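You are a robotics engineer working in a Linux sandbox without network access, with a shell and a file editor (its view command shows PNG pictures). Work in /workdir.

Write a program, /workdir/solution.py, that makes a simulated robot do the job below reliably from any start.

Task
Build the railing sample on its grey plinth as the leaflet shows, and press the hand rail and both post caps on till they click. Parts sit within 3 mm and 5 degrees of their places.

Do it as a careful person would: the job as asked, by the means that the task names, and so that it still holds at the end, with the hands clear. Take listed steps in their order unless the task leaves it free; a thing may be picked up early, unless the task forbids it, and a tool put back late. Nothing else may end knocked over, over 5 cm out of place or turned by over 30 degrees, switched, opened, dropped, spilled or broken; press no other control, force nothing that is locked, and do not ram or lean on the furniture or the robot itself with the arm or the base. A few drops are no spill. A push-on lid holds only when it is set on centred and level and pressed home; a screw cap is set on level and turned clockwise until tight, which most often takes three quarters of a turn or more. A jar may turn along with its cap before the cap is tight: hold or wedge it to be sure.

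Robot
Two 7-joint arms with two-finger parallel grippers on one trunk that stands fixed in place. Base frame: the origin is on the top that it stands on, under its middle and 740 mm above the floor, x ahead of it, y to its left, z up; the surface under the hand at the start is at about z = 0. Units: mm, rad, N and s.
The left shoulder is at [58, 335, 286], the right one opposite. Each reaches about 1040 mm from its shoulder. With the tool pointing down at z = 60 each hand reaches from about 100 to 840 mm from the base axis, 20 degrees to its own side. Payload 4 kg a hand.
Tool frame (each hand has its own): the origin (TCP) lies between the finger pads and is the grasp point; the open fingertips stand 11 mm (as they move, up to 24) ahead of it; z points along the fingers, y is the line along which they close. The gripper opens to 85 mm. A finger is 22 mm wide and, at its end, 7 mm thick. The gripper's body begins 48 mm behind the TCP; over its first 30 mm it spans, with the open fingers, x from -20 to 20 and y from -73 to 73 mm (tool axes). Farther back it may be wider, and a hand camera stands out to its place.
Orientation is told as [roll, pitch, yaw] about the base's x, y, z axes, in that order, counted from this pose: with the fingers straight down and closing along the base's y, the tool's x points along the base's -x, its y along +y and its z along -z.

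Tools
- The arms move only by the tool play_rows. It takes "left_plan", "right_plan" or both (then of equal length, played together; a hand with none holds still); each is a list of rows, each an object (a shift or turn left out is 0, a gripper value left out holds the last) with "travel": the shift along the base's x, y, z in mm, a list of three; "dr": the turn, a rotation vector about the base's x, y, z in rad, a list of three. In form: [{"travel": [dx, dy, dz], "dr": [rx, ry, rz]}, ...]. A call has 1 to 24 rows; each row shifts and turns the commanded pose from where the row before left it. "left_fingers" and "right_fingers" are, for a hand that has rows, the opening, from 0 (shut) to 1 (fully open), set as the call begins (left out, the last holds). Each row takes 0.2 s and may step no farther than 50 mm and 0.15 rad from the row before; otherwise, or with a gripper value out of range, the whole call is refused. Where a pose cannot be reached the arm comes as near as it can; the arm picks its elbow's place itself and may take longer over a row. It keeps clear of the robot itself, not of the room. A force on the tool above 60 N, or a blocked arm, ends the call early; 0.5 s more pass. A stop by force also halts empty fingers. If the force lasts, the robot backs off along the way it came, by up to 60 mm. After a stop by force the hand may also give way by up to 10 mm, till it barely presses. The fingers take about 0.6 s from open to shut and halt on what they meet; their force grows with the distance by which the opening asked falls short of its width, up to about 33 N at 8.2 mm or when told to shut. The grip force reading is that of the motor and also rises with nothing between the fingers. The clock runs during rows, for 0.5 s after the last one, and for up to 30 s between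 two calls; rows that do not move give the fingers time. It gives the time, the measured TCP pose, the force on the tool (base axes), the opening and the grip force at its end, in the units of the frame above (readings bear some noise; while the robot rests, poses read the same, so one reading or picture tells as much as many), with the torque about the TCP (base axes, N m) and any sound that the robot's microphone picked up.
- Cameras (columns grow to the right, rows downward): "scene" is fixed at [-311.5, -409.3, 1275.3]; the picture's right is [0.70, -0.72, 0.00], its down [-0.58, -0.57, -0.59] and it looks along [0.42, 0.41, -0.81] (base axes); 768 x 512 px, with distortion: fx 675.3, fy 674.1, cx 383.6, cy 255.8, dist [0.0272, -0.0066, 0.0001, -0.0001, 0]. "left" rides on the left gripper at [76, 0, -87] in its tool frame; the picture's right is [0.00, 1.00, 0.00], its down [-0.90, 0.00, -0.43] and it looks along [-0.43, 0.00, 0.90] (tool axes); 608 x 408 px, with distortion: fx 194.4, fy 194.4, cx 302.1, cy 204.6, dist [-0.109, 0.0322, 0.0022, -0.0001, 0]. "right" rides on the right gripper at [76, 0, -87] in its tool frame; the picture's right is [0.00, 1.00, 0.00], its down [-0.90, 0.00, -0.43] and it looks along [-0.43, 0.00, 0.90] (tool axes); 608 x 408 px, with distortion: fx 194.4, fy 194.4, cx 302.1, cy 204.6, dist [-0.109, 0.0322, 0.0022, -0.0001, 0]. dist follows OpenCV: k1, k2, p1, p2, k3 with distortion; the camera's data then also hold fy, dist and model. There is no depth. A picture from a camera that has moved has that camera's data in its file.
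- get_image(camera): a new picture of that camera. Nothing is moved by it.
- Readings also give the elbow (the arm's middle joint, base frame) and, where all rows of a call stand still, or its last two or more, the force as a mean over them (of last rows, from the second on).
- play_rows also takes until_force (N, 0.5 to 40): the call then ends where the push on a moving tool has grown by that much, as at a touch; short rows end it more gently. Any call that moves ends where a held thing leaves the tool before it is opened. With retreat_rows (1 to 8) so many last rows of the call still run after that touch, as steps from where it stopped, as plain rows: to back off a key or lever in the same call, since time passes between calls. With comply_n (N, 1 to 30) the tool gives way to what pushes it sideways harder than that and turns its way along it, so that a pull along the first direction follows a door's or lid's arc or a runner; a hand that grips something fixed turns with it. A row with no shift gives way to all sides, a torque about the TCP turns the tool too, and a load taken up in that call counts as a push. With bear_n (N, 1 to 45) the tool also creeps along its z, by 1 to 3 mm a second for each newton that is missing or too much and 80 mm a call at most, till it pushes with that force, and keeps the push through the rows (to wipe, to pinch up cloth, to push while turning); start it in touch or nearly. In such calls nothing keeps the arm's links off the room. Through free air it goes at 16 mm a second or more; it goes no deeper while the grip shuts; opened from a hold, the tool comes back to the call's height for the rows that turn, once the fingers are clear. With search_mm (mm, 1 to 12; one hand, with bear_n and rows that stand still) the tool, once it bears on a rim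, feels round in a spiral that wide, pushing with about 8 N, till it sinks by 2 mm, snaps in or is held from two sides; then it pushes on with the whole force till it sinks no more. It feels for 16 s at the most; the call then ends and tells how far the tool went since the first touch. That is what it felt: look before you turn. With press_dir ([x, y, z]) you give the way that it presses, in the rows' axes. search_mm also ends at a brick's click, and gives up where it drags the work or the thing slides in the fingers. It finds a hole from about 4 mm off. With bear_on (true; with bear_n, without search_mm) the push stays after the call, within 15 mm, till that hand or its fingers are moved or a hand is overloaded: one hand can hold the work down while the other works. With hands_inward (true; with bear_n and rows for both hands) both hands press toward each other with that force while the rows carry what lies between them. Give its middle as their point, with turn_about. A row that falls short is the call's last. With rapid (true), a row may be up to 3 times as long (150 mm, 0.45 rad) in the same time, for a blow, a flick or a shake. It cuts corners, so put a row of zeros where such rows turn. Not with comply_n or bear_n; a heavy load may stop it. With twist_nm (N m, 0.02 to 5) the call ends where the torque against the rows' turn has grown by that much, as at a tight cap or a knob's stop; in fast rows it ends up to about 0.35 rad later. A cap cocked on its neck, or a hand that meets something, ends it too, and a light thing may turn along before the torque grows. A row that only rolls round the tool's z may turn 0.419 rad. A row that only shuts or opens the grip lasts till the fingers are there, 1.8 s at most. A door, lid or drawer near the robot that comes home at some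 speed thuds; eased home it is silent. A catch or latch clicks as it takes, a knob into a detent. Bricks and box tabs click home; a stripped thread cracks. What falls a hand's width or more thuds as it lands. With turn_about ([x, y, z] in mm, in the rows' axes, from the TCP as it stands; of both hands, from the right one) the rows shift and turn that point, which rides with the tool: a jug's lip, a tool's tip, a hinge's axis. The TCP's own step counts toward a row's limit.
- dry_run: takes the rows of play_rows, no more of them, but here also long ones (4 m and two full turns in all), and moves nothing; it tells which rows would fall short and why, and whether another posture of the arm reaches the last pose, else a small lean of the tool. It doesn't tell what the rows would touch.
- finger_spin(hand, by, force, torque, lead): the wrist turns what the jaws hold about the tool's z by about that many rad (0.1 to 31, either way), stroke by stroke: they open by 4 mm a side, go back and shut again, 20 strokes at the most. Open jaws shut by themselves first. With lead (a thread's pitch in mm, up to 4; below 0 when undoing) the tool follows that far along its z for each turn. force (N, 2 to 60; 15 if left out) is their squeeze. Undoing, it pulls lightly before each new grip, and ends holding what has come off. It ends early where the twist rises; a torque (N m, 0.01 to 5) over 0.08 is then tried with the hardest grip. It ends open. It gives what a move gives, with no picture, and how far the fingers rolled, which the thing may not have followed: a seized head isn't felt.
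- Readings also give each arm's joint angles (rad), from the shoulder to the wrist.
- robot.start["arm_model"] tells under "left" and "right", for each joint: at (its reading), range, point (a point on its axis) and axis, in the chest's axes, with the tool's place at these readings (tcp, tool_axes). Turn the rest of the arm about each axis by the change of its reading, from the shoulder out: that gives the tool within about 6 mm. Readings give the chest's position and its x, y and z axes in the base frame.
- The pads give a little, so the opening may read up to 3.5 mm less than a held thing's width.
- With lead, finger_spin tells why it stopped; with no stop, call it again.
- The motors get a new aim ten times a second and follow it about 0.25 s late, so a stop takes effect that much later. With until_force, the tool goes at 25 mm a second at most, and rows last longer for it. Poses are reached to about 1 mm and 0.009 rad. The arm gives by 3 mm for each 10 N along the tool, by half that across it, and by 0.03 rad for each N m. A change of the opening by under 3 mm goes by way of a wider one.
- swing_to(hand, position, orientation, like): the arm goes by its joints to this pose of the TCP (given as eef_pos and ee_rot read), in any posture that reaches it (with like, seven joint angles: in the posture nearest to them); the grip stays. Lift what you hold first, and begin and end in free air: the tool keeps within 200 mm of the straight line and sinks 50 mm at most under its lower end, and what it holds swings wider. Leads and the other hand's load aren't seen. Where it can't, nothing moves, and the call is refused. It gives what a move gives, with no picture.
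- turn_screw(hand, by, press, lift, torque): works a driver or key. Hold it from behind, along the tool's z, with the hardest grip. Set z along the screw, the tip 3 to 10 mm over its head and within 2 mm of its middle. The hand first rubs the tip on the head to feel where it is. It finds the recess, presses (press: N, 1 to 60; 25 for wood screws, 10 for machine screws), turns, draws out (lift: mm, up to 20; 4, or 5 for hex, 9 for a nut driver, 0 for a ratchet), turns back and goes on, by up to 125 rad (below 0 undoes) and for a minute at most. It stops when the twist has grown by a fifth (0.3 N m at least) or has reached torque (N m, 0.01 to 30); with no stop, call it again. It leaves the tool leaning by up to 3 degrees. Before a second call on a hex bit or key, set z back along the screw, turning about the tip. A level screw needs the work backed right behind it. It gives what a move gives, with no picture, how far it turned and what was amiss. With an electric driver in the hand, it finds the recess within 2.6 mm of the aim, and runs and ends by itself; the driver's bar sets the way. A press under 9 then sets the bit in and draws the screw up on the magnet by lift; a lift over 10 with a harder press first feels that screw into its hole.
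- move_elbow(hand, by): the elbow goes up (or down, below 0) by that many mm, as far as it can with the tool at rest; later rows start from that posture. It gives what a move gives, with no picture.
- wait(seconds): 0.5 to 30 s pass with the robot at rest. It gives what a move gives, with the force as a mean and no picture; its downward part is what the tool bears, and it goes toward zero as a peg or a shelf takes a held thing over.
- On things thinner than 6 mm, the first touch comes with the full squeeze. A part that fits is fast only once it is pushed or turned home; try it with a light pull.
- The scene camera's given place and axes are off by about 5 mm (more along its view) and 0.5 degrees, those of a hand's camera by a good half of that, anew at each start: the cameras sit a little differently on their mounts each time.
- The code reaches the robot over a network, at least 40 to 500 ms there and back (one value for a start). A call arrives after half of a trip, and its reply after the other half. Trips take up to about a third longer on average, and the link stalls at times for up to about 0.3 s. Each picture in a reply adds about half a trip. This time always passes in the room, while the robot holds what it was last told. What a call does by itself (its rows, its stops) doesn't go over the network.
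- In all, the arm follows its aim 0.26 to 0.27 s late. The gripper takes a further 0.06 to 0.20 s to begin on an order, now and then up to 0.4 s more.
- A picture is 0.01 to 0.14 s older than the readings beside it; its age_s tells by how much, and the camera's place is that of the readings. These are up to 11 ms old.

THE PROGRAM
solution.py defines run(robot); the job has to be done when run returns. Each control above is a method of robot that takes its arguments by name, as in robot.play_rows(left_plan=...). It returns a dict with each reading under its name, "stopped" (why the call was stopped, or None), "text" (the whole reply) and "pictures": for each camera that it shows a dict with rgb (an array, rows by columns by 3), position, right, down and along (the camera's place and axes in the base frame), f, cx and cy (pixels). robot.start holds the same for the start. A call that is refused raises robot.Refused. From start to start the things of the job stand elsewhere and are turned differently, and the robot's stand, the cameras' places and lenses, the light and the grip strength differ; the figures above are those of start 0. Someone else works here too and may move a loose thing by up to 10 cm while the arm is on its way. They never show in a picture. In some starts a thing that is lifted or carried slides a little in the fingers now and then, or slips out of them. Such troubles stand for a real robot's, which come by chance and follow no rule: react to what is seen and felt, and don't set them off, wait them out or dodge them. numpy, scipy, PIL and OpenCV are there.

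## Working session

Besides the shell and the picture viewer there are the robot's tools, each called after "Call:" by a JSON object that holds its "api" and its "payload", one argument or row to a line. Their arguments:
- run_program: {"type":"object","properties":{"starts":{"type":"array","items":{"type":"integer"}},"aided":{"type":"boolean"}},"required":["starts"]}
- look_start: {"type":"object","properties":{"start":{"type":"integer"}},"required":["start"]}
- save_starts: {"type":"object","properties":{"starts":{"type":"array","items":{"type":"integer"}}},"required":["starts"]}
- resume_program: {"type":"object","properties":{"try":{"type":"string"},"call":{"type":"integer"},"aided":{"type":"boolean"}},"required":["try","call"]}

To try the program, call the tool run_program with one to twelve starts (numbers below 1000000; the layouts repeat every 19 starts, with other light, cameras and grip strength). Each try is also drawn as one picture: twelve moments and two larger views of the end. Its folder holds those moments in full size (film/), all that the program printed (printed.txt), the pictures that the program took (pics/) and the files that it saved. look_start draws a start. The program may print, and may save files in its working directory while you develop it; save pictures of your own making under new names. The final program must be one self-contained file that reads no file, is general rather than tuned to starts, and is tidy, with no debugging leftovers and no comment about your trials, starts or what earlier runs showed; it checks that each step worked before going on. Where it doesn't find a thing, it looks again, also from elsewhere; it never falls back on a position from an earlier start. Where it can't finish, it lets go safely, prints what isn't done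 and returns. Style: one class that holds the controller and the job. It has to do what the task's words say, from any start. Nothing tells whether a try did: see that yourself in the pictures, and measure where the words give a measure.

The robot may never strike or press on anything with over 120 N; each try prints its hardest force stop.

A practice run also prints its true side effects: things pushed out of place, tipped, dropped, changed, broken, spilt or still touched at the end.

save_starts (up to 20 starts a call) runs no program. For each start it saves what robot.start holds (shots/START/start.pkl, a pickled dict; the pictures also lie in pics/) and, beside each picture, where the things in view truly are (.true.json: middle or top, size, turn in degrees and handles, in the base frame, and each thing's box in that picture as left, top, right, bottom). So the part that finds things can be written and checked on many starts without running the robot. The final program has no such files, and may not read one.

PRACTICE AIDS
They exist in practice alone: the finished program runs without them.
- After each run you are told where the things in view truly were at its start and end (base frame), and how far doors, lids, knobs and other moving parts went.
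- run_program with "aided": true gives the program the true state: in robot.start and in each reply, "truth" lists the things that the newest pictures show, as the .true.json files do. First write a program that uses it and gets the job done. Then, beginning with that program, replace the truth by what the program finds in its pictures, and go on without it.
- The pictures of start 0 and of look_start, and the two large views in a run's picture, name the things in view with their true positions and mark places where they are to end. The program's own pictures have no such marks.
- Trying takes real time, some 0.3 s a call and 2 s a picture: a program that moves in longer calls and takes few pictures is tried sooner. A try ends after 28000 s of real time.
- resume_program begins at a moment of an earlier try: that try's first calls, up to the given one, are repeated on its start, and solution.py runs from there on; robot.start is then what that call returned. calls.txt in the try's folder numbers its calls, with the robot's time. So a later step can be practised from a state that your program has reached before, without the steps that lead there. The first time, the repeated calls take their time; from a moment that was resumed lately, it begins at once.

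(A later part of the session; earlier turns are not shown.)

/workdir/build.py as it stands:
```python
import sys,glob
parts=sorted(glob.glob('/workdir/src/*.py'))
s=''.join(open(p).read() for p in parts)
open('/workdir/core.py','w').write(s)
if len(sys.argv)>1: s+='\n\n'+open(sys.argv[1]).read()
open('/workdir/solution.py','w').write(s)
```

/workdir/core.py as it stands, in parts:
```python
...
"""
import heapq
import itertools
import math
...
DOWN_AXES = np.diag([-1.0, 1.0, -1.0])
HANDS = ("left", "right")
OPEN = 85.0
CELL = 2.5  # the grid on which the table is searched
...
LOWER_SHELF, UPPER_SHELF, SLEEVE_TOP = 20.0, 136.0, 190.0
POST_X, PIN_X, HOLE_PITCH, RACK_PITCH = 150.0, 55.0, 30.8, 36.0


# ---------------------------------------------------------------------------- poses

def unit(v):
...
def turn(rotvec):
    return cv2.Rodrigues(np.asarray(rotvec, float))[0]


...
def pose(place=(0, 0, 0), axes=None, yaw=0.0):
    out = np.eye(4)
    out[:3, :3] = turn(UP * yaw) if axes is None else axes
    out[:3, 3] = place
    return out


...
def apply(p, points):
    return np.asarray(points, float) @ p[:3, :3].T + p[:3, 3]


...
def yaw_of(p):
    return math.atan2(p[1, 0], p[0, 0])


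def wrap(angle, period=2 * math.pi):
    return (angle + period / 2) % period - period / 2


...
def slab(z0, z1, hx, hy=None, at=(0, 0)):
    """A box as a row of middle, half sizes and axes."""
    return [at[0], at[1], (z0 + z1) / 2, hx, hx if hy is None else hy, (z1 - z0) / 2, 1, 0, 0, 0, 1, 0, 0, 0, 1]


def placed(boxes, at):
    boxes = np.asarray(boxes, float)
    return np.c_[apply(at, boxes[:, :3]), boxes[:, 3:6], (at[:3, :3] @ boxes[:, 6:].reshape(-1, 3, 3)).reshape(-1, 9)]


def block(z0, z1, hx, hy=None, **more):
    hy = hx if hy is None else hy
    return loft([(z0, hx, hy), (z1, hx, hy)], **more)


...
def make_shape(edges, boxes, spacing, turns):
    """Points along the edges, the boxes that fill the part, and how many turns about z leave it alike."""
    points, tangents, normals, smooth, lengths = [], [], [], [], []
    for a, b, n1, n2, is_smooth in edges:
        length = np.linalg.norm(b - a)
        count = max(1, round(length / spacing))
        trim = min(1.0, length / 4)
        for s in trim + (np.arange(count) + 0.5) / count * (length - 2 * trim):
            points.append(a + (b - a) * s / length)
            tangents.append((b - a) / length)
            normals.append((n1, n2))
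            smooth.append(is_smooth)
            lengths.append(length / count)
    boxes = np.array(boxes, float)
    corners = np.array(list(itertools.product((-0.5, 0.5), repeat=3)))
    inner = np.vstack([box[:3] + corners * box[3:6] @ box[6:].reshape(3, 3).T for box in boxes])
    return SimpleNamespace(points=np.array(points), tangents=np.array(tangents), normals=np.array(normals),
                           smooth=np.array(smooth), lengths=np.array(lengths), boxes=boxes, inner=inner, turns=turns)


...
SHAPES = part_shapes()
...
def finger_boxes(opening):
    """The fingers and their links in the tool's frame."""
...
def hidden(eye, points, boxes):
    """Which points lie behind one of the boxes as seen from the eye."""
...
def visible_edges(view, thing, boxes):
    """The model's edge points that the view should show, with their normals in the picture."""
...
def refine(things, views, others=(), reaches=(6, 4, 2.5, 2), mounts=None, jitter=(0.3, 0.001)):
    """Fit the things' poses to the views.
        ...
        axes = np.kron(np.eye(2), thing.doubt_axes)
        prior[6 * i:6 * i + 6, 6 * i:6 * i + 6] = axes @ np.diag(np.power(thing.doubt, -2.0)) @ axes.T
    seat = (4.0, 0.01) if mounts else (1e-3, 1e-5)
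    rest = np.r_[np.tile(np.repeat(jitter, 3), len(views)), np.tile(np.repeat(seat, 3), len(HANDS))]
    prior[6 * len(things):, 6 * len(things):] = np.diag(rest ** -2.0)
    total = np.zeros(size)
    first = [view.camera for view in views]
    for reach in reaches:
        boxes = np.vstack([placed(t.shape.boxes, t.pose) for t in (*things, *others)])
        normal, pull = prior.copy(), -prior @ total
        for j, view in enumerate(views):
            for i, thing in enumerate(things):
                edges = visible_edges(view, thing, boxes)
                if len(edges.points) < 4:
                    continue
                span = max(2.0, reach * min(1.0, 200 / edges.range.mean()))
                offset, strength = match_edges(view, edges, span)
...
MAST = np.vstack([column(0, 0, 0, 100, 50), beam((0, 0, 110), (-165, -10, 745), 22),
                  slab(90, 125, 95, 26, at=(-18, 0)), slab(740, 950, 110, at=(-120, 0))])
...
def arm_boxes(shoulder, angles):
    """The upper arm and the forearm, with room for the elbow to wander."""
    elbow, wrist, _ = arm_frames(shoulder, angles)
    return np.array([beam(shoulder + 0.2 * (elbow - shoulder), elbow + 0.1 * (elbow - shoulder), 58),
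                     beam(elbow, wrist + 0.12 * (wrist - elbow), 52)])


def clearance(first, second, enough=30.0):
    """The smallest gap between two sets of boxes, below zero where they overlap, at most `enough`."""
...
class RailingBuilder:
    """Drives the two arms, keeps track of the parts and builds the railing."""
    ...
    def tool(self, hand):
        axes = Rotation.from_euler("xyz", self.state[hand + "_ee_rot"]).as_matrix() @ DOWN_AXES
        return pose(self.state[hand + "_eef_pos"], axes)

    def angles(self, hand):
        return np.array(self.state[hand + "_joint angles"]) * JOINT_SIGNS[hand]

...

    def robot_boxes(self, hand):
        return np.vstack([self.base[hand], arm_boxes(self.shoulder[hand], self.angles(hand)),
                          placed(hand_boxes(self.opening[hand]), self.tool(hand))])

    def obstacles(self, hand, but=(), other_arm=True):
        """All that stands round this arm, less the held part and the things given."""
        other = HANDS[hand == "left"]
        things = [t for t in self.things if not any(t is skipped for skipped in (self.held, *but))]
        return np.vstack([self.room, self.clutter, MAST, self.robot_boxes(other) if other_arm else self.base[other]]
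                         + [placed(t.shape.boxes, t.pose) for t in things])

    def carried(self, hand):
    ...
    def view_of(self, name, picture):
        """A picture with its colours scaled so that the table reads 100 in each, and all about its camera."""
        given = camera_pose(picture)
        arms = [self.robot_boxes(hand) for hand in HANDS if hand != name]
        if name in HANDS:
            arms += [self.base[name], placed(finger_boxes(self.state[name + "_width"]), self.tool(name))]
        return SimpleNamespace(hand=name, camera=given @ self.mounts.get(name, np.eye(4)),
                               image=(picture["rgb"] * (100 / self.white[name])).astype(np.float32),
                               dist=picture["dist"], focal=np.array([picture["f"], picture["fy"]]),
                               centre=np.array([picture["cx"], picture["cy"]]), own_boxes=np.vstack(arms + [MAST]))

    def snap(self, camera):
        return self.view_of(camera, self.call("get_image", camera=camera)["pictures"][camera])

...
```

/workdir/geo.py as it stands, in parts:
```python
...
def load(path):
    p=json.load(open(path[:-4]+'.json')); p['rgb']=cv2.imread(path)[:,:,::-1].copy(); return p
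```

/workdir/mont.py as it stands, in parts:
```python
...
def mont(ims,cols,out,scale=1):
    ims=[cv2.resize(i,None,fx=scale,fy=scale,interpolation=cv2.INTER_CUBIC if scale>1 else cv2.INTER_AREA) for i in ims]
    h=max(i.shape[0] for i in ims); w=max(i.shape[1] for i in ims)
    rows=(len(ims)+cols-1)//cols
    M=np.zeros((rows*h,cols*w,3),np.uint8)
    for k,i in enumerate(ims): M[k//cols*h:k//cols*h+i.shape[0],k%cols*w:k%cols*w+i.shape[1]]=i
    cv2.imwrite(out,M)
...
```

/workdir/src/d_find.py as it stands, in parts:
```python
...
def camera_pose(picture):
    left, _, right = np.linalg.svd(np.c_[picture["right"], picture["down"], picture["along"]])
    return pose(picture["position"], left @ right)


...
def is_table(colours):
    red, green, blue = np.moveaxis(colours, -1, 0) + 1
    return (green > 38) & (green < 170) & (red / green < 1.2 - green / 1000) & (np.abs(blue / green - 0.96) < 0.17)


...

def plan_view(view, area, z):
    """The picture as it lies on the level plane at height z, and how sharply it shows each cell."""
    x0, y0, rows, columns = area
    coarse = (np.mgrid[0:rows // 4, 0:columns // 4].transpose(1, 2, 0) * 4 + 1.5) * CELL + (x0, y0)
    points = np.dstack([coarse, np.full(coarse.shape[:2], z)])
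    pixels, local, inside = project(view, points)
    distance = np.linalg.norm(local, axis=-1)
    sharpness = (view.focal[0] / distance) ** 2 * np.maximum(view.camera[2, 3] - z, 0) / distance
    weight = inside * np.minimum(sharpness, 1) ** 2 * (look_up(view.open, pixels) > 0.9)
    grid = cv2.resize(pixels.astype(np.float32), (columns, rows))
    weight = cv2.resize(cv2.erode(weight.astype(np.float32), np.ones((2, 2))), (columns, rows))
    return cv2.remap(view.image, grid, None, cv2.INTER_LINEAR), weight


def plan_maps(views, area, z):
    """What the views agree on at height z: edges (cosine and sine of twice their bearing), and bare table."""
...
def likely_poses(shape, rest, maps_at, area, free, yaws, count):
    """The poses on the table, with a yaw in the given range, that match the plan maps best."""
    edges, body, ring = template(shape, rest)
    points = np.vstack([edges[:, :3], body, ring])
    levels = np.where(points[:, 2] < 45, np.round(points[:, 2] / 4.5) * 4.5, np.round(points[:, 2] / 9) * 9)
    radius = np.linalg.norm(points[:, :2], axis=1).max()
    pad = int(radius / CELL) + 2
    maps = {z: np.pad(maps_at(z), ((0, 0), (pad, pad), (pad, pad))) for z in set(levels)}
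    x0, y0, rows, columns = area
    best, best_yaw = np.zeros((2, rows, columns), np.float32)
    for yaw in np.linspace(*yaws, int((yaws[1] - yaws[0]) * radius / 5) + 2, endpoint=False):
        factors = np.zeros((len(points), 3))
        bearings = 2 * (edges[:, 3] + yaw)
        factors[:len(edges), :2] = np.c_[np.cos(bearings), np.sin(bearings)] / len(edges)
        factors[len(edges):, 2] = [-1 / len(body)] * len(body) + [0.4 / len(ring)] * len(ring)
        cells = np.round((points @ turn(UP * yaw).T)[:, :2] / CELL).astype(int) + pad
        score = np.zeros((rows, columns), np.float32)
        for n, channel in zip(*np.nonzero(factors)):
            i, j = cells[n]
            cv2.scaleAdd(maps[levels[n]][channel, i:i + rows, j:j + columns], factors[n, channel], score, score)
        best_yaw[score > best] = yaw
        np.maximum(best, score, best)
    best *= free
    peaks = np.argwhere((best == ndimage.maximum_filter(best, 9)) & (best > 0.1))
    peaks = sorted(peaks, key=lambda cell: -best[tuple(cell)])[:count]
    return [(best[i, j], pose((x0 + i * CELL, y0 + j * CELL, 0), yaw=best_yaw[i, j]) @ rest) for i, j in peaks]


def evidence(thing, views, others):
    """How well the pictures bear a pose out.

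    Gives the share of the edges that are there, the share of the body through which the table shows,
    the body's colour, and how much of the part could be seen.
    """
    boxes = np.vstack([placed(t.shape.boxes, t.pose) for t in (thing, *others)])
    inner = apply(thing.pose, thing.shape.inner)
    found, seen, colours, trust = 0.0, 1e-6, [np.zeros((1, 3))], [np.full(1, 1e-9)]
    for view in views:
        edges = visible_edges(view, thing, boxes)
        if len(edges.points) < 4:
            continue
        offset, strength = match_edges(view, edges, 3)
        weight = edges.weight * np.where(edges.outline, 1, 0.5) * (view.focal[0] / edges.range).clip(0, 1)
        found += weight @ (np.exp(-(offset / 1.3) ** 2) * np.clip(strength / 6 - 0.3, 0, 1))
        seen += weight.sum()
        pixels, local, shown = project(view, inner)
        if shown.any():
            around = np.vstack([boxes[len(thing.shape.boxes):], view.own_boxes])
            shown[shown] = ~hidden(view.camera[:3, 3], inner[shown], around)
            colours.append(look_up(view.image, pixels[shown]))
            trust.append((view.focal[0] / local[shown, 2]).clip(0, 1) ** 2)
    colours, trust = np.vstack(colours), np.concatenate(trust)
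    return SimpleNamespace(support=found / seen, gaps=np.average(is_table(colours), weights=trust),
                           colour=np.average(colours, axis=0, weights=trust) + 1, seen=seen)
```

```bash
cd /workdir && python - <<'E'
p='/workdir/src/d_find.py'; s=open(p).read()
s=s.replace('''def plan_view(view, area, z):
    """The picture as it lies on the level plane at height z, and how sharply it shows each cell."""
''','''def unblocked(view, boxes):
    """The picture's pixels that show neither the robot nor one of the boxes."""
    height, width = view.image.shape[:2]
    pixels = np.mgrid[2.5:height:6, 2.5:width:6][::-1].transpose(1, 2, 0)
    matrix = np.array([[view.focal[0], 0, view.centre[0]], [0, view.focal[1], view.centre[1]], [0, 0, 1]])
    flat = cv2.undistortPoints(pixels.reshape(-1, 1, 2), matrix, view.dist)[:, 0]
    far = apply(view.camera, np.c_[flat, np.ones(len(flat))] * 3000)
    boxes = np.vstack([view.own_boxes, grown(boxes, 4)])
    blocked = np.concatenate([hidden(view.camera[:3, 3], part, boxes) for part in np.array_split(far, 8)])
    return cv2.resize(1 - blocked.reshape(pixels.shape[:2]).astype(np.float32), (width, height))


def search_area(low, high):
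    """A grid over the table: its first corner, and its numbers of rows and columns."""
    return (*low, *(4 * np.ceil((np.subtract(high, low)) / (4 * CELL)).astype(int)))


def uncovered(area, boxes):
    """The grid's cells that lie under none of the boxes."""
    mask = np.ones(area[2:], np.uint8)
    for box in boxes:
        corners = (box[:3] + CORNERS * box[3:6] @ box[6:].reshape(3, 3).T)[:, :2]
        cv2.fillConvexPoly(mask, cv2.convexHull(np.round((corners - area[:2]) / CELL).astype(np.int32)[:, ::-1]), 0)
    return mask > 0


def plan_view(view, area, z):
    """The picture as it lies on the level plane at height z, and how sharply it shows each cell."""
''')
s+='''

def clutter_boxes(views, area, free):
    """Boxes over all that stands on the free cells, as high as no view shows bare table through it."""
    top, standing = np.zeros(area[2:]), free
    for z, above in ((3, 30), (30, 60), (60, 110), (110, 180), (180, 290)):
        plans = [plan_view(view, area, z) for view in views]
        if z == 3:
            standing = standing & np.any([weight > 0.002 for _, weight in plans], axis=0)
        bare = np.any([ndimage.binary_erosion(is_table(image)) & (weight > 0) for image, weight in plans], axis=0)
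        standing = ndimage.binary_opening(standing & ~bare, np.ones((5, 5)))
        top[standing] = above
    boxes = []
    for i, j in itertools.product(range(0, area[2], 24), range(0, area[3], 24)):
        cells = np.argwhere(top[i:i + 24, j:j + 24]) + (i, j)
        if len(cells):
            half, middle = (np.ptp(cells, axis=0) + 1) * CELL / 2, (cells.max(0) + cells.min(0)) * CELL / 2 + area[:2]
            boxes.append(slab(0, top[i:i + 24, j:j + 24].max(), *half, at=middle))
    return np.reshape(boxes, (-1, 15))
'''
open(p,'w').write(s)
p='/workdir/src/b_shapes.py'; s=open(p).read()
s=s.replace('''def block(z0''','''def grown(boxes, by):
    return boxes + np.r_[0, 0, 0, by, by, by, np.zeros(9)]


def block(z0''')
s=s.replace('''    corners = np.array(list(itertools.product((-0.5, 0.5), repeat=3)))
    inner = np.vstack([box[:3] + corners * box[3:6] @''','''    inner = np.vstack([box[:3] + CORNERS / 2 * box[3:6] @''')
s+='''
# How many there are of each, and its colour in a picture in which the table reads 100, 100, 100.
KIT = {"plinth": (1, (128, 107, 111)), "leaflet": (1, (185, 157, 164)), "rack": (1, (145, 105, 81)),
       "sleeve": (2, (125, 104, 96)), "bottom rail": (1, (156, 132, 138)), "top rail": (1, (107, 94, 101)),
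       "hand rail": (1, (82, 50, 42)), "light": (2, (143, 117, 107)), "skirt": (2, (160, 140, 148)),
       "cap": (2, (220, 190, 200)), "block": (2, (175, 148, 153)), "baluster": (7, (45, 38, 38))}


def new_thing(kind, at):
    return SimpleNamespace(kind=kind, shape=SHAPES[kind], pose=at, doubt=ON_TABLE, doubt_axes=np.eye(3), built=False)


def boxes_of(things):
    return np.vstack([np.zeros((0, 15))] + [placed(thing.shape.boxes, thing.pose) for thing in things])
'''
open(p,'w').write(s)
p='/workdir/src/a_head.py'; s=open(p).read()
s=s.replace('HANDS = ("left", "right")\n','CORNERS = np.array(list(itertools.product((-1, 1), repeat=3)))\nHANDS = ("left", "right")\n')
s=s.replace('''RACK_PITCH = 150.0, 55.0, 30.8, 36.0
''','''RACK_PITCH = 150.0, 55.0, 30.8, 36.0

# How far a pose may be off in a fit: three deviations of shift and three of turn.
ON_TABLE = np.array([20, 20, 0.01, 1e-4, 1e-4, 0.3])
''')
open(p,'w').write(s)
p='/workdir/src/c_vision.py'; s=open(p).read()
s=s.replace("boxes = np.vstack([placed(t.shape.boxes, t.pose) for t in (*things, *others)])","boxes = boxes_of([*things, *others])")
open(p,'w').write(s)
p='/workdir/src/d_find.py'; s=open(p).read()
s=s.replace("boxes = np.vstack([placed(t.shape.boxes, t.pose) for t in (thing, *others)])","boxes = boxes_of([thing, *others])")
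s=s.replace('''    return SimpleNamespace(support=found / seen, gaps=np.average(is_table(colours), weights=trust),
                           colour=np.average(colours, axis=0, weights=trust) + 1, seen=seen)
''','''    colour = np.average(colours, axis=0, weights=trust) + 1
    red, green, blue = np.log(colour / KIT[thing.kind][1])
    off_colour = math.hypot(green / 0.35, (red - green) / 0.07, (blue - green) / 0.09)
    gaps = np.average(is_table(colours), weights=trust)
    return SimpleNamespace(merit=found / seen - 0.7 * gaps - 0.1 * min(max(off_colour - 1.5, 0), 3), seen=seen,
                           support=found / seen, gaps=gaps, colour=colour)
''')
s=s.replace("return [(best[i, j], pose((x0 + i * CELL, y0 + j * CELL, 0), yaw=best_yaw[i, j]) @ rest) for i, j in peaks]","return [pose((x0 + i * CELL, y0 + j * CELL, 0), yaw=best_yaw[i, j]) @ rest for i, j in peaks]")
open(p,'w').write(s)
p='/workdir/src/f_motion.py'; s=open(p).read()
s=s.replace('''        things = [t for t in self.things if not any(t is skipped for skipped in (self.held, *but))]
        return np.vstack([self.room, self.clutter, MAST, self.robot_boxes(other) if other_arm else self.base[other]]
                         + [placed(t.shape.boxes, t.pose) for t in things])
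''','''        return np.vstack([self.room, self.clutter, MAST, self.robot_boxes(other) if other_arm else self.base[other],
                          boxes_of(self.others(self.held, *but))])
''')
s=s.replace('''    def robot_boxes(''','''    def others(self, *but):
        return [thing for thing in self.things if not any(thing is skipped for skipped in but)]

    def all_of(self, kind):
        return [thing for thing in self.things if thing.kind == kind]

    def robot_boxes(''')
open(p,'w').write(s)
p='/workdir/src/g_seeing.py'; s=open(p).read()
a=s.index('        given = camera_pose'); b=s.index('    def snap')
s=s[:a]+'''        image = picture["rgb"] * (100 / self.white[name])
        table = image[::2, ::2][is_table(image[::2, ::2])]
        if len(table) > 1500:
            image *= 100 / np.median(table, axis=0)
        robot = [MAST] + [self.robot_boxes(hand) for hand in HANDS if hand != name]
        if name in HANDS:
            robot += [self.base[name], arm_boxes(self.shoulder[name], self.angles(name))[:1],
                      placed(finger_boxes(self.state[name + "_width"]), self.tool(name))]
        return SimpleNamespace(hand=name, camera=camera_pose(picture) @ self.mounts.get(name, np.eye(4)),
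                               image=image.astype(np.float32), own_boxes=np.vstack(robot), dist=picture["dist"],
                               focal=np.array([picture["f"], picture["fy"]]),
                               centre=np.array([picture["cx"], picture["cy"]]))

'''+s[b:]
s+='''
    def find(self, kinds, views, area):
        """Search the area for the missing things of these kinds, and add those that the views bear out."""
        for view in views:
            view.open = unblocked(view, boxes_of(self.things))
        maps_at = functools.lru_cache(None)(lambda z: plan_maps(views, area, z))
        for kind in kinds:
            shape, missing = SHAPES[kind], KIT[kind][0] - len(self.all_of(kind))
            if not missing:
                continue
            quarters = 4 if kind == "sleeve" else 1
            yaws = (-0.5, 0.5) if kind == "leaflet" else (0, 2 * math.pi / shape.turns / quarters)
            free = uncovered(area, grown(boxes_of(self.things), 6))
            guesses = []
            for guess in likely_poses(shape, np.eye(4), maps_at, area, free, yaws, missing + 3):
                near = sorted(views, key=lambda view: np.linalg.norm(view.camera[:3, 3] - guess[:3, 3]))[:7]
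                for quarter in range(quarters):
                    thing = new_thing(kind, guess @ pose(yaw=quarter * math.pi / 2))
                    refine([thing], near, self.things)
                    guesses.append((evidence(thing, near, self.things), thing))
            for proof, thing in sorted(guesses, key=lambda guess: -guess[0].merit):
                apart = clearance(boxes_of([thing]), np.vstack([boxes_of(self.things), MAST])) > -5
                DEBUG(kind, thing, proof, apart, missing)
                if missing and apart and proof.merit > 0.35 and proof.seen > 12:
                    self.things.append(thing)
                    missing -= 1
'''
open(p,'w').write(s)
p='/workdir/src/a_head.py'; s=open(p).read()
s=s.replace('import heapq\n','import functools\nimport heapq\n')
open(p,'w').write(s)
E
python build.py; cat > dv.py <<'E'
import core
from core import *
import pickle,sys,time,json,functools,geo
from mont import mont
np.set_printoptions(precision=2,suppress=True,linewidth=200)
class Fake:
    class Refused(Exception): pass
    def __init__(s,i): s.start=geo.st(i%19); s.n=0; s.t=0
def loadv(n,run='007'):
    V,fx,fy=pickle.load(open(f'runs/{run}_start{n}/views.pkl','rb'))
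    for v in V:
        im=v.image.astype(np.float32); v.image=im*(100/np.median(im[is_table(im)],0)).astype(np.float32)
    return V,fx,fy
def draw(view,things,sc=1,crop=None):
    im=cv2.resize(view.image[:,:,::-1].clip(0,255).astype(np.uint8),None,fx=sc,fy=sc,interpolation=cv2.INTER_CUBIC)
    boxes=boxes_of(things)
    for t in things:
        e=visible_edges(view,t,boxes)
        for u in e.pixels: cv2.circle(im,tuple(((u+.5)*sc*16-8).astype(int)),12,(0,0,255),-1,cv2.LINE_AA,4)
    if crop: im=im[crop[1]*sc:crop[3]*sc,crop[0]*sc:crop[2]*sc]
    return im
NAMES={'post skirt':'skirt','post sleeve':'sleeve','foot block':'block','amber post light':'light','thick bottom rail':'bottom rail','silver top rail':'top rail'}
def truth_err(i,things):
    out=[]
    for t in json.load(open(f'/workdir/shots/{i%19}/pics/000_scene.true.json'))['things']:
        k=NAMES.get(t['name'])
        if not k: continue
        c=[(np.linalg.norm(apply(x.pose,[7 if k=='sleeve' else 0,0,0])[:2]-t['centre'][:2]),math.degrees(wrap(yaw_of(x.pose)-math.radians(t['yaw']),2*math.pi/x.shape.turns))) for x in things if x.kind==k]
        d,a=min(c) if c else (999,0)
        out.append((k,round(d,1),round(a)))
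    return out
E
cat > t8.py <<'E'
from dv import *
for n in map(int,sys.argv[1:]):
    V,fx,fy=loadv(n); V=[v for v in V if v.hand in HANDS]; b=RailingBuilder(Fake(n)); t0=time.process_time()
    L={}
    def DEBUG(kind,t,e,apart,missing):
        L.setdefault(kind,[]).append((t,e,apart,missing))
    core.DEBUG=DEBUG
    area=search_area((-60,fy-1200),(fx,fy))
    b.find(['plinth','leaflet'],V,area)
    refine(b.things,V,reaches=(10,8,6,4,3,2),mounts=b.mounts)
    b.find(list(KIT)[2:-1],V,area)
    refine(b.things,V,reaches=(4,3,2,2),mounts=b.mounts)
    for v in V: v.open=unblocked(v,boxes_of(b.things))
    C=clutter_boxes(V,area,uncovered(area,grown(np.vstack([boxes_of(b.things),*b.base.values(),MAST[:3],b.room[1:]]),12)))
    print('==',n,len(b.things),len(C),round(time.process_time()-t0),[e for e in truth_err(n,b.things) if e[1]>1.2 or abs(e[2])>2])
    for k,l in L.items():
        acc=[x for x in l if any(x[0] is t for t in b.things)]; rej=[x for x in l if not any(x[0] is t for t in b.things) and (x[2] or k=='sleeve')]
        print(f'  {k:11s}',' | '.join(f'{e.merit:.2f} g{e.gaps:.2f} {e.colour.round().astype(int)} {e.seen:.0f}' for t,e,*_ in acc),'  X',' '.join(f'{e.merit:.2f}' for t,e,*_ in rej[:2]))
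    pickle.dump((b.things,C,b.mounts,area),open(f'/workdir/v/scene{n}.pkl','wb'))
E
(python t8.py 0 2 6 7 > v/o1.txt &  python t8.py 8 10 11 16 > v/o2.txt; wait); cat v/o1.txt v/o2.txt
```

```text
== 0 16 13 38 [('skirt', np.float64(1.3), 0), ('light', np.float64(1.8), 0), ('sleeve', np.float64(381.0), 54), ('light', np.float64(1.5), 0)]
  plinth      0.49 g0.00 [129 107 111] 810   X 0.45 0.30
  leaflet     0.54 g0.00 [181 153 160] 155   X 
  rack        0.57 g0.00 [143 103  79] 258   X 0.46 0.04
  sleeve      0.78 g0.00 [146 120 116] 184 | 0.57 g0.20 [123 105 102] 193   X 0.52 0.49
  bottom rail 0.81 g0.00 [166 141 149] 436   X 
  top rail    0.71 g0.12 [111  97 106] 425   X 
  hand rail   0.65 g0.00 [85 53 45] 304   X -0.09 -0.14
  light       0.72 g0.00 [146 118 106] 101 | 0.70 g0.00 [142 117 109] 47   X 0.39 0.35
  skirt       0.79 g0.01 [172 149 161] 150 | 0.66 g0.05 [167 145 154] 223   X 0.38 0.36
  cap         0.74 g0.00 [232 199 212] 154 | 0.73 g0.00 [217 182 188] 96   X 0.25 -0.34
  block       0.83 g0.00 [183 156 163] 49 | 0.77 g0.00 [212 184 200] 32   X 0.49 0.48
== 2 16 27 40 [('sleeve', np.float64(526.6), 13)]
  plinth      0.54 g0.00 [129 108 112] 949   X 0.36 0.04
  leaflet     0.56 g0.00 [191 162 172] 145   X 
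  rack        0.66 g0.00 [142 101  77] 309   X 0.42 -0.02
  sleeve      0.77 g0.00 [158 132 134] 385 | 0.69 g0.06 [142 118 114] 368   X 0.58 0.56
  bottom rail 0.87 g0.00 [163 138 145] 386   X 
  top rail    0.57 g0.20 [102  88  93] 360   X 0.22
  hand rail   0.69 g0.00 [81 51 43] 324   X 
  light       0.86 g0.00 [109  86  71] 175 | 0.81 g0.01 [127 104  96] 184   X 0.37 0.32
  skirt       0.82 g0.01 [185 160 171] 220 | 0.72 g0.02 [172 148 159] 273   X 0.36 0.35
  cap         0.85 g0.00 [208 174 181] 60 | 0.80 g0.00 [253 219 240] 80   X 0.34 0.32
  block       0.86 g0.00 [208 178 191] 77 | 0.82 g0.00 [212 182 196] 58   X 0.42 0.41
== 6 15 22 34 []
  plinth      0.45 g0.00 [135 114 120] 870   X 0.37 0.32
  leaflet     0.68 g0.00 [198 167 176] 128   X 
  rack           X 0.14 0.08
  sleeve      0.86 g0.00 [159 135 138] 258 | 0.79 g0.01 [160 136 139] 303   X 0.74 0.74
  bottom rail 0.82 g0.00 [167 142 149] 404   X 
  top rail    0.57 g0.23 [106  92  99] 399   X 
  hand rail   0.63 g0.00 [83 51 43] 286   X -0.10 -0.12
  light       0.83 g0.00 [132 107  98] 219 | 0.72 g0.00 [134 109  99] 150   X 0.33 0.28
  skirt       0.65 g0.03 [170 148 155] 190 | 0.60 g0.10 [162 142 151] 221   X 0.41 0.35
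  cap         0.81 g0.00 [230 196 205] 95 | 0.74 g0.00 [248 213 228] 139   X 0.29
  block       0.81 g0.00 [213 186 200] 70 | 0.77 g0.00 [173 147 151] 55   X 0.44 0.41
== 7 16 25 33 [('light', np.float64(1.5), 0), ('light', np.float64(1.5), 0)]
  plinth      0.64 g0.00 [135 114 120] 1054   X 0.36 0.35
  leaflet     0.62 g0.00 [203 172 182] 179   X 
  rack        0.67 g0.00 [136  98  76] 335   X 0.17 0.09
  sleeve      0.88 g0.00 [172 142 142] 199 | 0.85 g0.00 [154 129 131] 358   X 0.78 0.71
  bottom rail 0.87 g0.00 [159 135 142] 324   X 
  top rail    0.72 g0.16 [88 76 79] 328   X 
  hand rail   0.70 g0.00 [81 50 41] 267   X -0.06 -0.08
  light       0.89 g0.00 [118  95  87] 151 | 0.87 g0.00 [114  92  84] 125   X 0.27 0.24
  skirt       0.85 g0.01 [170 148 158] 187 | 0.83 g0.00 [175 152 162] 207   X 0.43 0.41
  cap         0.83 g0.00 [238 206 223] 51 | 0.80 g0.00 [237 206 222] 77   X 0.29
  block       0.89 g0.00 [196 168 178] 55 | 0.89 g0.00 [193 166 179] 65   X 0.47 0.44
== 8 15 28 40 []
  plinth      0.57 g0.00 [134 112 117] 914   X 0.36 0.31
  leaflet     0.76 g0.00 [196 168 181] 160   X 
  rack        0.39 g0.00 [82 51 42] 255   X -0.01
  sleeve      0.88 g0.00 [159 133 135] 403 | 0.84 g0.00 [146 123 126] 118   X 0.76 0.74
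  bottom rail 0.82 g0.00 [169 144 151] 418   X 
  top rail    0.72 g0.13 [101  86  91] 377   X 
  hand rail      X -0.03 -0.04
  light       0.87 g0.00 [110  86  72] 112 | 0.81 g0.00 [126 102  96] 131   X 0.60 0.26
  skirt       0.77 g0.01 [185 160 173] 157 | 0.74 g0.00 [183 159 171] 249   X 0.41 0.38
  cap         0.76 g0.00 [239 204 218] 128 | 0.76 g0.00 [220 185 194] 105   X 0.31
  block       0.91 g0.00 [200 172 185] 47 | 0.83 g0.00 [179 152 162] 46   X 0.46 0.43
== 10 16 10 41 []
  plinth      0.56 g0.00 [135 116 123] 860   X 0.37 0.35
  leaflet     0.71 g0.00 [197 168 181] 155   X -0.28
  rack        0.61 g0.00 [142 102  77] 294   X 0.43 0.29
  sleeve      0.88 g0.00 [150 127 130] 345 | 0.84 g0.00 [156 132 134] 354   X 0.74 0.73
  bottom rail 0.91 g0.00 [165 142 149] 371   X 
  top rail    0.73 g0.11 [98 84 88] 417   X 
  hand rail   0.68 g0.00 [85 53 44] 332   X -0.02
  light       0.85 g0.00 [114  95  88] 181 | 0.84 g0.00 [124 103  97] 127   X 0.30 0.28
  skirt       0.85 g0.01 [161 145 157] 174 | 0.77 g0.02 [164 151 166] 142   X 0.44 0.39
  cap         0.84 g0.00 [231 206 224] 122 | 0.77 g0.00 [184 152 151] 93   X 0.33 0.32
  block       0.89 g0.00 [192 177 199] 40 | 0.83 g0.00 [182 169 184] 51   X 0.43 0.43
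== 11 15 35 37 []
  plinth      0.63 g0.00 [138 116 122] 807   X 0.36 0.32
  leaflet     0.72 g0.00 [203 173 185] 142   X 
  rack        0.39 g0.00 [81 51 43] 270   X -0.05 -0.07
  sleeve      0.86 g0.00 [142 118 116] 358 | 0.86 g0.00 [153 128 126] 170   X 0.67 0.65
  bottom rail 0.86 g0.00 [166 142 149] 405   X 
  top rail    0.56 g0.20 [108  94 100] 369   X 
  hand rail      X -0.07 -0.09
  light       0.80 g0.00 [123  99  88] 57 | 0.78 g0.00 [112  87  70] 176   X 0.34 0.31
  skirt       0.82 g0.00 [175 153 164] 176 | 0.77 g0.00 [177 155 165] 134   X 0.37 0.33
  cap         0.81 g0.00 [217 183 191] 132 | 0.74 g0.00 [248 214 231] 115   X 0.25 0.24
  block       0.93 g0.00 [204 175 186] 56 | 0.79 g0.03 [198 173 187] 74   X 0.51 0.48
== 16 16 14 33 [('sleeve', np.float64(171.6), 152)]
  plinth      0.56 g0.00 [127 107 111] 814   X 0.44 0.32
  leaflet     0.60 g0.00 [189 161 169] 215   X 
  rack        0.53 g0.00 [135  99  78] 342   X 0.14 0.08
  sleeve      0.89 g0.00 [124  99  91] 356 | 0.83 g0.04 [140 116 111] 355   X 0.72 0.61
  bottom rail 0.83 g0.00 [160 137 144] 355   X 
  top rail    0.67 g0.15 [94 81 87] 314   X 
  hand rail   0.70 g0.00 [82 51 42] 288   X -0.08 -0.13
  light       0.78 g0.00 [116  94  85] 197 | 0.76 g0.00 [124 103  92] 203   X 0.38 0.26
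  skirt       0.83 g0.00 [160 140 148] 145 | 0.80 g0.00 [177 155 166] 128   X 0.40 0.36
  cap         0.77 g0.00 [223 191 203] 87 | 0.74 g0.00 [221 193 211] 116   X 0.25 0.24
  block       0.84 g0.00 [183 160 173] 49 | 0.73 g0.00 [203 175 189] 25   X 0.61 0.36
```

```bash
cd /workdir && cat > t9.py <<'E'
from dv import *
ims=[]
for n in (0,2,16):
    T,C,M,area=pickle.load(open(f'v/scene{n}.pkl','rb')); V,fx,fy=loadv(n); V=[v for v in V if v.hand in HANDS]
    print(n,[(t.pose[:2,3].round(),round(math.degrees(yaw_of(t.pose)))) for t in T if t.kind=='sleeve'])
    tr=[t for t in json.load(open(f'/workdir/shots/{n}/pics/000_scene.true.json'))['things'] if 'sleeve' in t['name']]
    for t in tr:
        p=pose([*t['centre'][:2],0],yaw=math.radians(t['yaw']))@pose((-7,0,0))
        if min(np.linalg.norm(x.pose[:3,3]-p[:3,3]) for x in T if x.kind=='sleeve')>10:
            s=new_thing('sleeve',p); print(' missed',p[:2,3])
            for v in V: v.camera=v.camera@M[v.hand]
            near=sorted(V,key=lambda v:np.linalg.norm(v.camera[:3,3]-p[:3,3]))[:3]
            print(evidence(s,V,T))
            ims+=[draw(v,[s]+[x for x in T if x.kind=='sleeve']) for v in near]
mont(ims,3,'v/m.png')
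E
python t9.py
```

```text
0 [(array([171.,  89.]), 176), (array([171.,  89.]), -94)]
 missed [ 363.94 -246.29]
namespace(merit=np.float64(0.6368479489919399), seen=np.float64(378.0376415612982), support=np.float64(0.6438737999627181), gaps=np.float64(0.010036929958254618), colour=array([137.82, 114.48, 110.91]))
2 [(array([ 604., -102.]), -95), (array([ 605., -102.]), -5)]
 missed [  88.16 -198.34]
namespace(merit=np.float64(0.8694205397655103), seen=np.float64(252.57537317874298), support=np.float64(0.8694205397655103), gaps=np.float64(0.0), colour=array([135.38, 111.36, 108.56]))
16 [(array([ 446., -206.]), 15), (array([ 446., -206.]), -75)]
 missed [ 419.77 -386.12]
namespace(merit=np.float64(0.8027340931432647), seen=np.float64(518.34192160392), support=np.float64(0.8027340931432647), gaps=np.float64(0.0), colour=array([141.65, 118.61, 118.16]))
```

View /workdir/v/m.png

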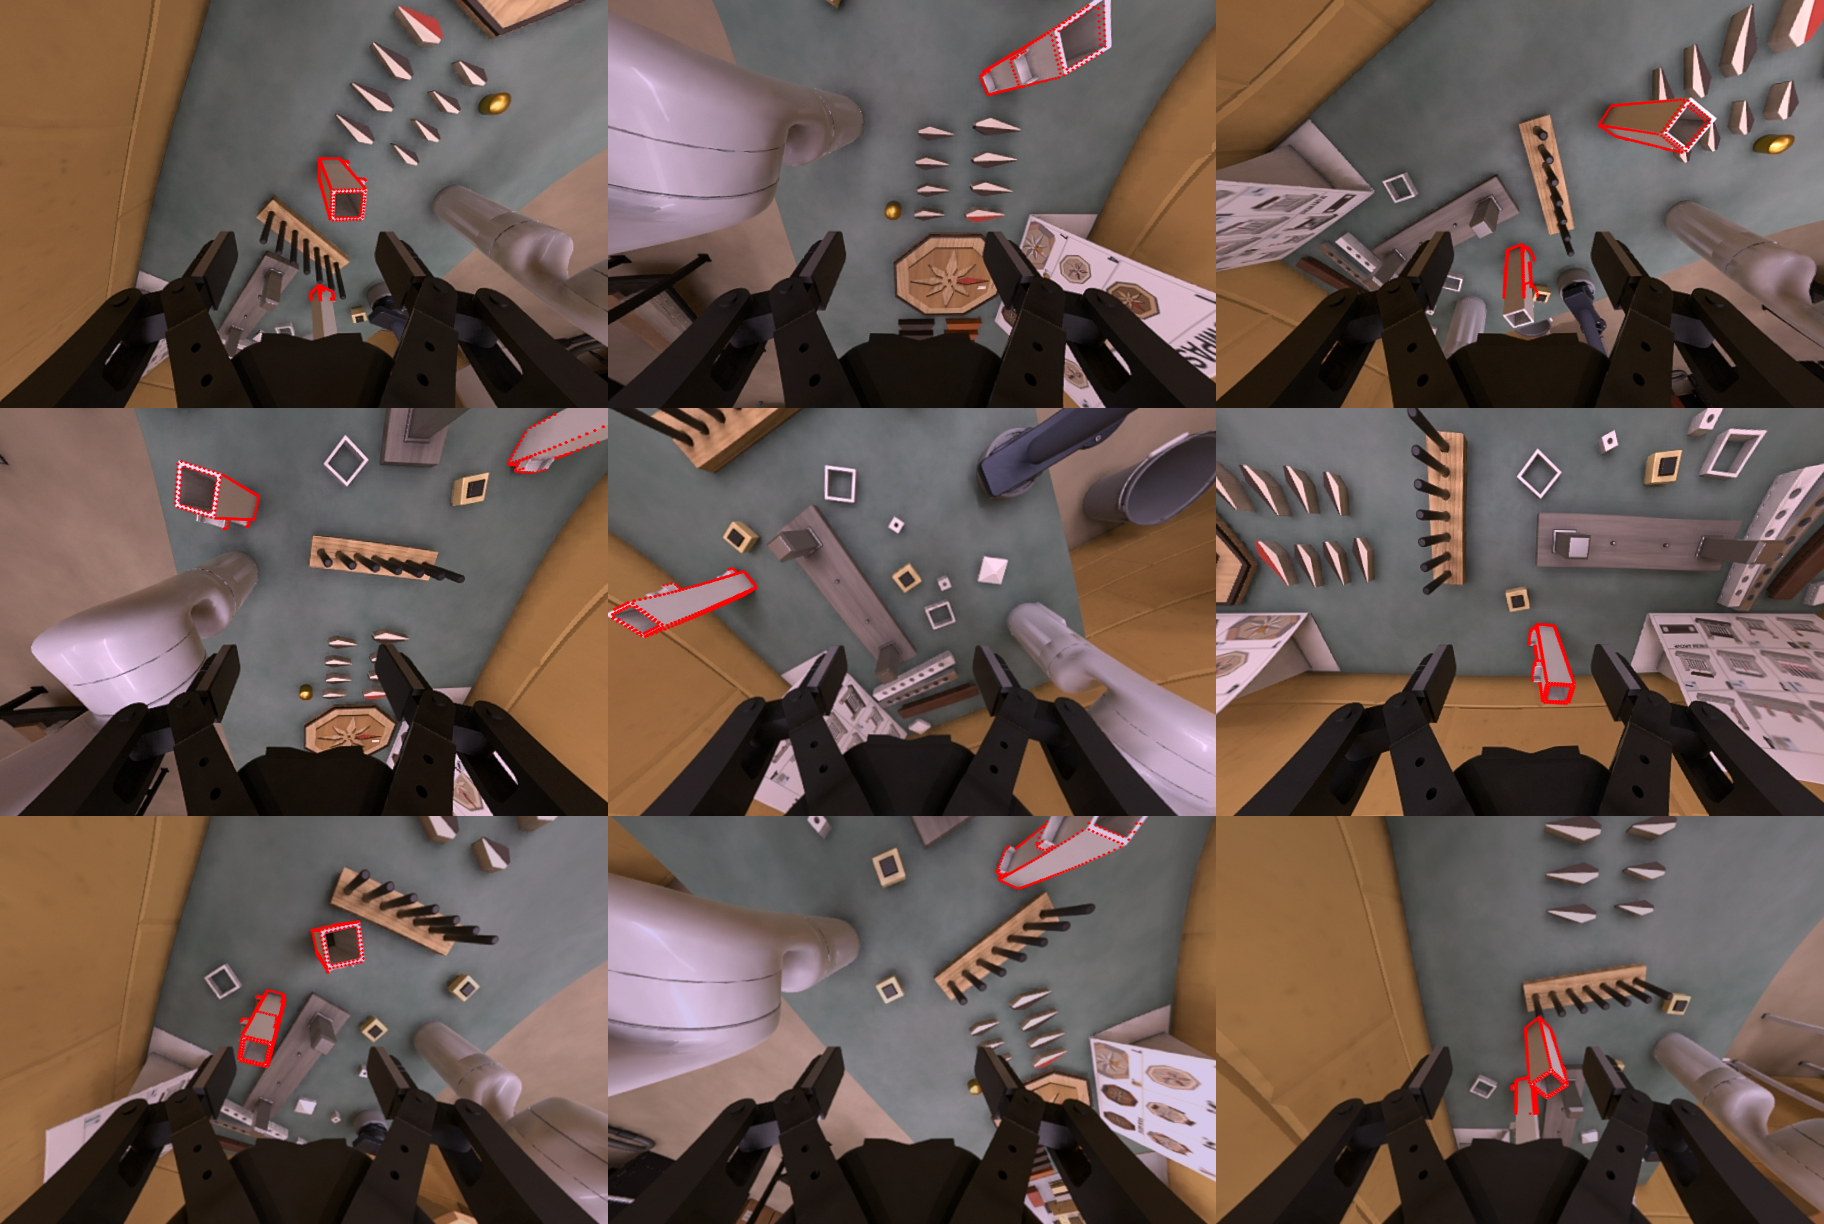

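```bash
cd /workdir && python - <<'E'
p='/workdir/src/g_seeing.py'; s=open(p).read()
s=s.replace('''                apart = clearance(boxes_of([thing]), np.vstack([boxes_of(self.things), MAST])) > -5
''','''                apart = (clearance(boxes_of([thing]), np.vstack([boxes_of(self.things), MAST])) > -5
                         and all(math.dist(thing.pose[:3, 3], twin.pose[:3, 3]) > 15 for twin in self.all_of(kind)))
''')
s=s.replace("def find(self, kinds, views, area):","def find(self, kinds, views, area, least=0.45):").replace("proof.merit > 0.35","proof.merit > least")
open(p,'w').write(s)
p='/workdir/src/d_find.py'; s=open(p).read()
s=s.replace("0.1 * min(max(off_colour - 1.5, 0), 3)","0.15 * max(off_colour - 1.5, 0)").replace("0.7 * gaps","0.5 * gaps")
open(p,'w').write(s)
p='/workdir/src/b_shapes.py'; s=open(p).read()
a=s.index('KIT = {'); b=s.index('def new_thing')
s=s[:a]+'''KIT = {"plinth": (1, (133, 112, 117)), "leaflet": (1, (195, 166, 176)), "hand rail": (1, (83, 52, 43)),
       "bottom rail": (1, (164, 140, 147)), "top rail": (1, (101, 88, 93)), "rack": (1, (140, 101, 77)),
       "sleeve": (2, (150, 126, 126)), "light": (2, (123, 100, 89)), "skirt": (2, (172, 150, 160)),
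       "cap": (2, (228, 195, 206)), "block": (2, (196, 170, 182)), "baluster": (7, (45, 38, 38))}


'''+s[b:]
open(p,'w').write(s)
E
python build.py; sed -i "s/b.find(\['plinth','leaflet'\],V,area)/b.find(['plinth','leaflet'],V,area,.3)/; s/^    for k,l in L.items():/    for k,l in [x for x in L.items() if x[0] in ('rack','sleeve')]:/" t8.py
(python -m cProfile -o v/prof t8.py 0 6 > v/o1.txt &  python t8.py 8 11 16 2 > v/o2.txt; wait); cat v/o1.txt v/o2.txt; python -c "
import pstats;pstats.Stats('/workdir/v/prof').sort_stats('tottime').print_stats(12)" | tail -18 | cut -c1-130
```

```text
== 0 16 11 32 [('skirt', np.float64(1.4), 0), ('sleeve', np.float64(1.3), 0), ('light', np.float64(1.8), 0), ('sleeve', np.float64(3.2), 0), ('light', np.float64(1.5), 0)]
  rack        0.57 g0.00 [143 103  79] 258   X 
  sleeve      0.78 g0.00 [146 120 116] 184 | 0.50 g0.06 [138 116 113] 375   X 0.61 0.57
== 6 16 10 31 []
  rack        0.60 g0.00 [134  96  76] 274   X -0.18 -0.30
  sleeve      0.86 g0.00 [159 135 138] 258 | 0.79 g0.01 [160 136 139] 303   X 0.76 0.75
== 8 16 13 31 []
  rack        0.67 g0.00 [148 107  84] 254   X 0.05 -0.29
  sleeve      0.88 g0.00 [159 133 135] 403 | 0.84 g0.00 [146 123 126] 118   X 0.78 0.77
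== 11 16 23 29 []
  rack        0.58 g0.00 [156 113  88] 330   X -0.16 -0.32
  sleeve      0.86 g0.00 [142 118 116] 358 | 0.86 g0.00 [153 128 126] 170   X 0.70 0.69
== 16 16 10 31 []
  rack        0.53 g0.00 [135  99  78] 342   X 0.03 -0.07
  sleeve      0.89 g0.00 [124  99  91] 356 | 0.54 g0.01 [147 125 127] 387   X 0.84 0.74
== 2 16 23 31 [('sleeve', np.float64(1.4), 0)]
  rack        0.66 g0.00 [142 101  77] 309   X 
  sleeve      0.77 g0.00 [158 132 134] 385 | 0.56 g0.01 [136 113 111] 189   X 0.70 0.61
   Ordered by: internal time
   List reduced from 2397 to 12 due to restriction <12>

   ncalls  tottime  percall  cumtime  percall filename:lineno(function)
   182666   12.164    0.000   12.164    0.000 {scaleAdd}
   189870    6.350    0.000    6.350    0.000 {method 'reduce' of 'numpy.ufunc' objects}
     4129    5.624    0.001    8.898    0.002 /workdir/core.py:315(edge_weights)
    17156    4.975    0.000    4.975    0.000 {remap}
    26898    4.518    0.000    6.173    0.000 /workdir/core.py:230(project)
    33859    3.393    0.000    3.393    0.000 {built-in method numpy._core._multiarray_umath.c_einsum}
       70    3.192    0.046   13.469    0.192 /workdir/core.py:447(plan_maps)
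     6433    2.812    0.000    8.107    0.001 /workdir/core.py:256(hidden)
     1128    2.157    0.002    2.233    0.002 /workdir/core.py:389(is_table)
       22    2.060    0.094   28.332    1.288 /workdir/core.py:478(likely_poses)
     6304    1.595    0.000   12.245    0.002 /workdir/core.py:277(visible_edges)
     4845    1.322    0.000    4.738    0.001 /workdir/core.py:298(match_edges)
```

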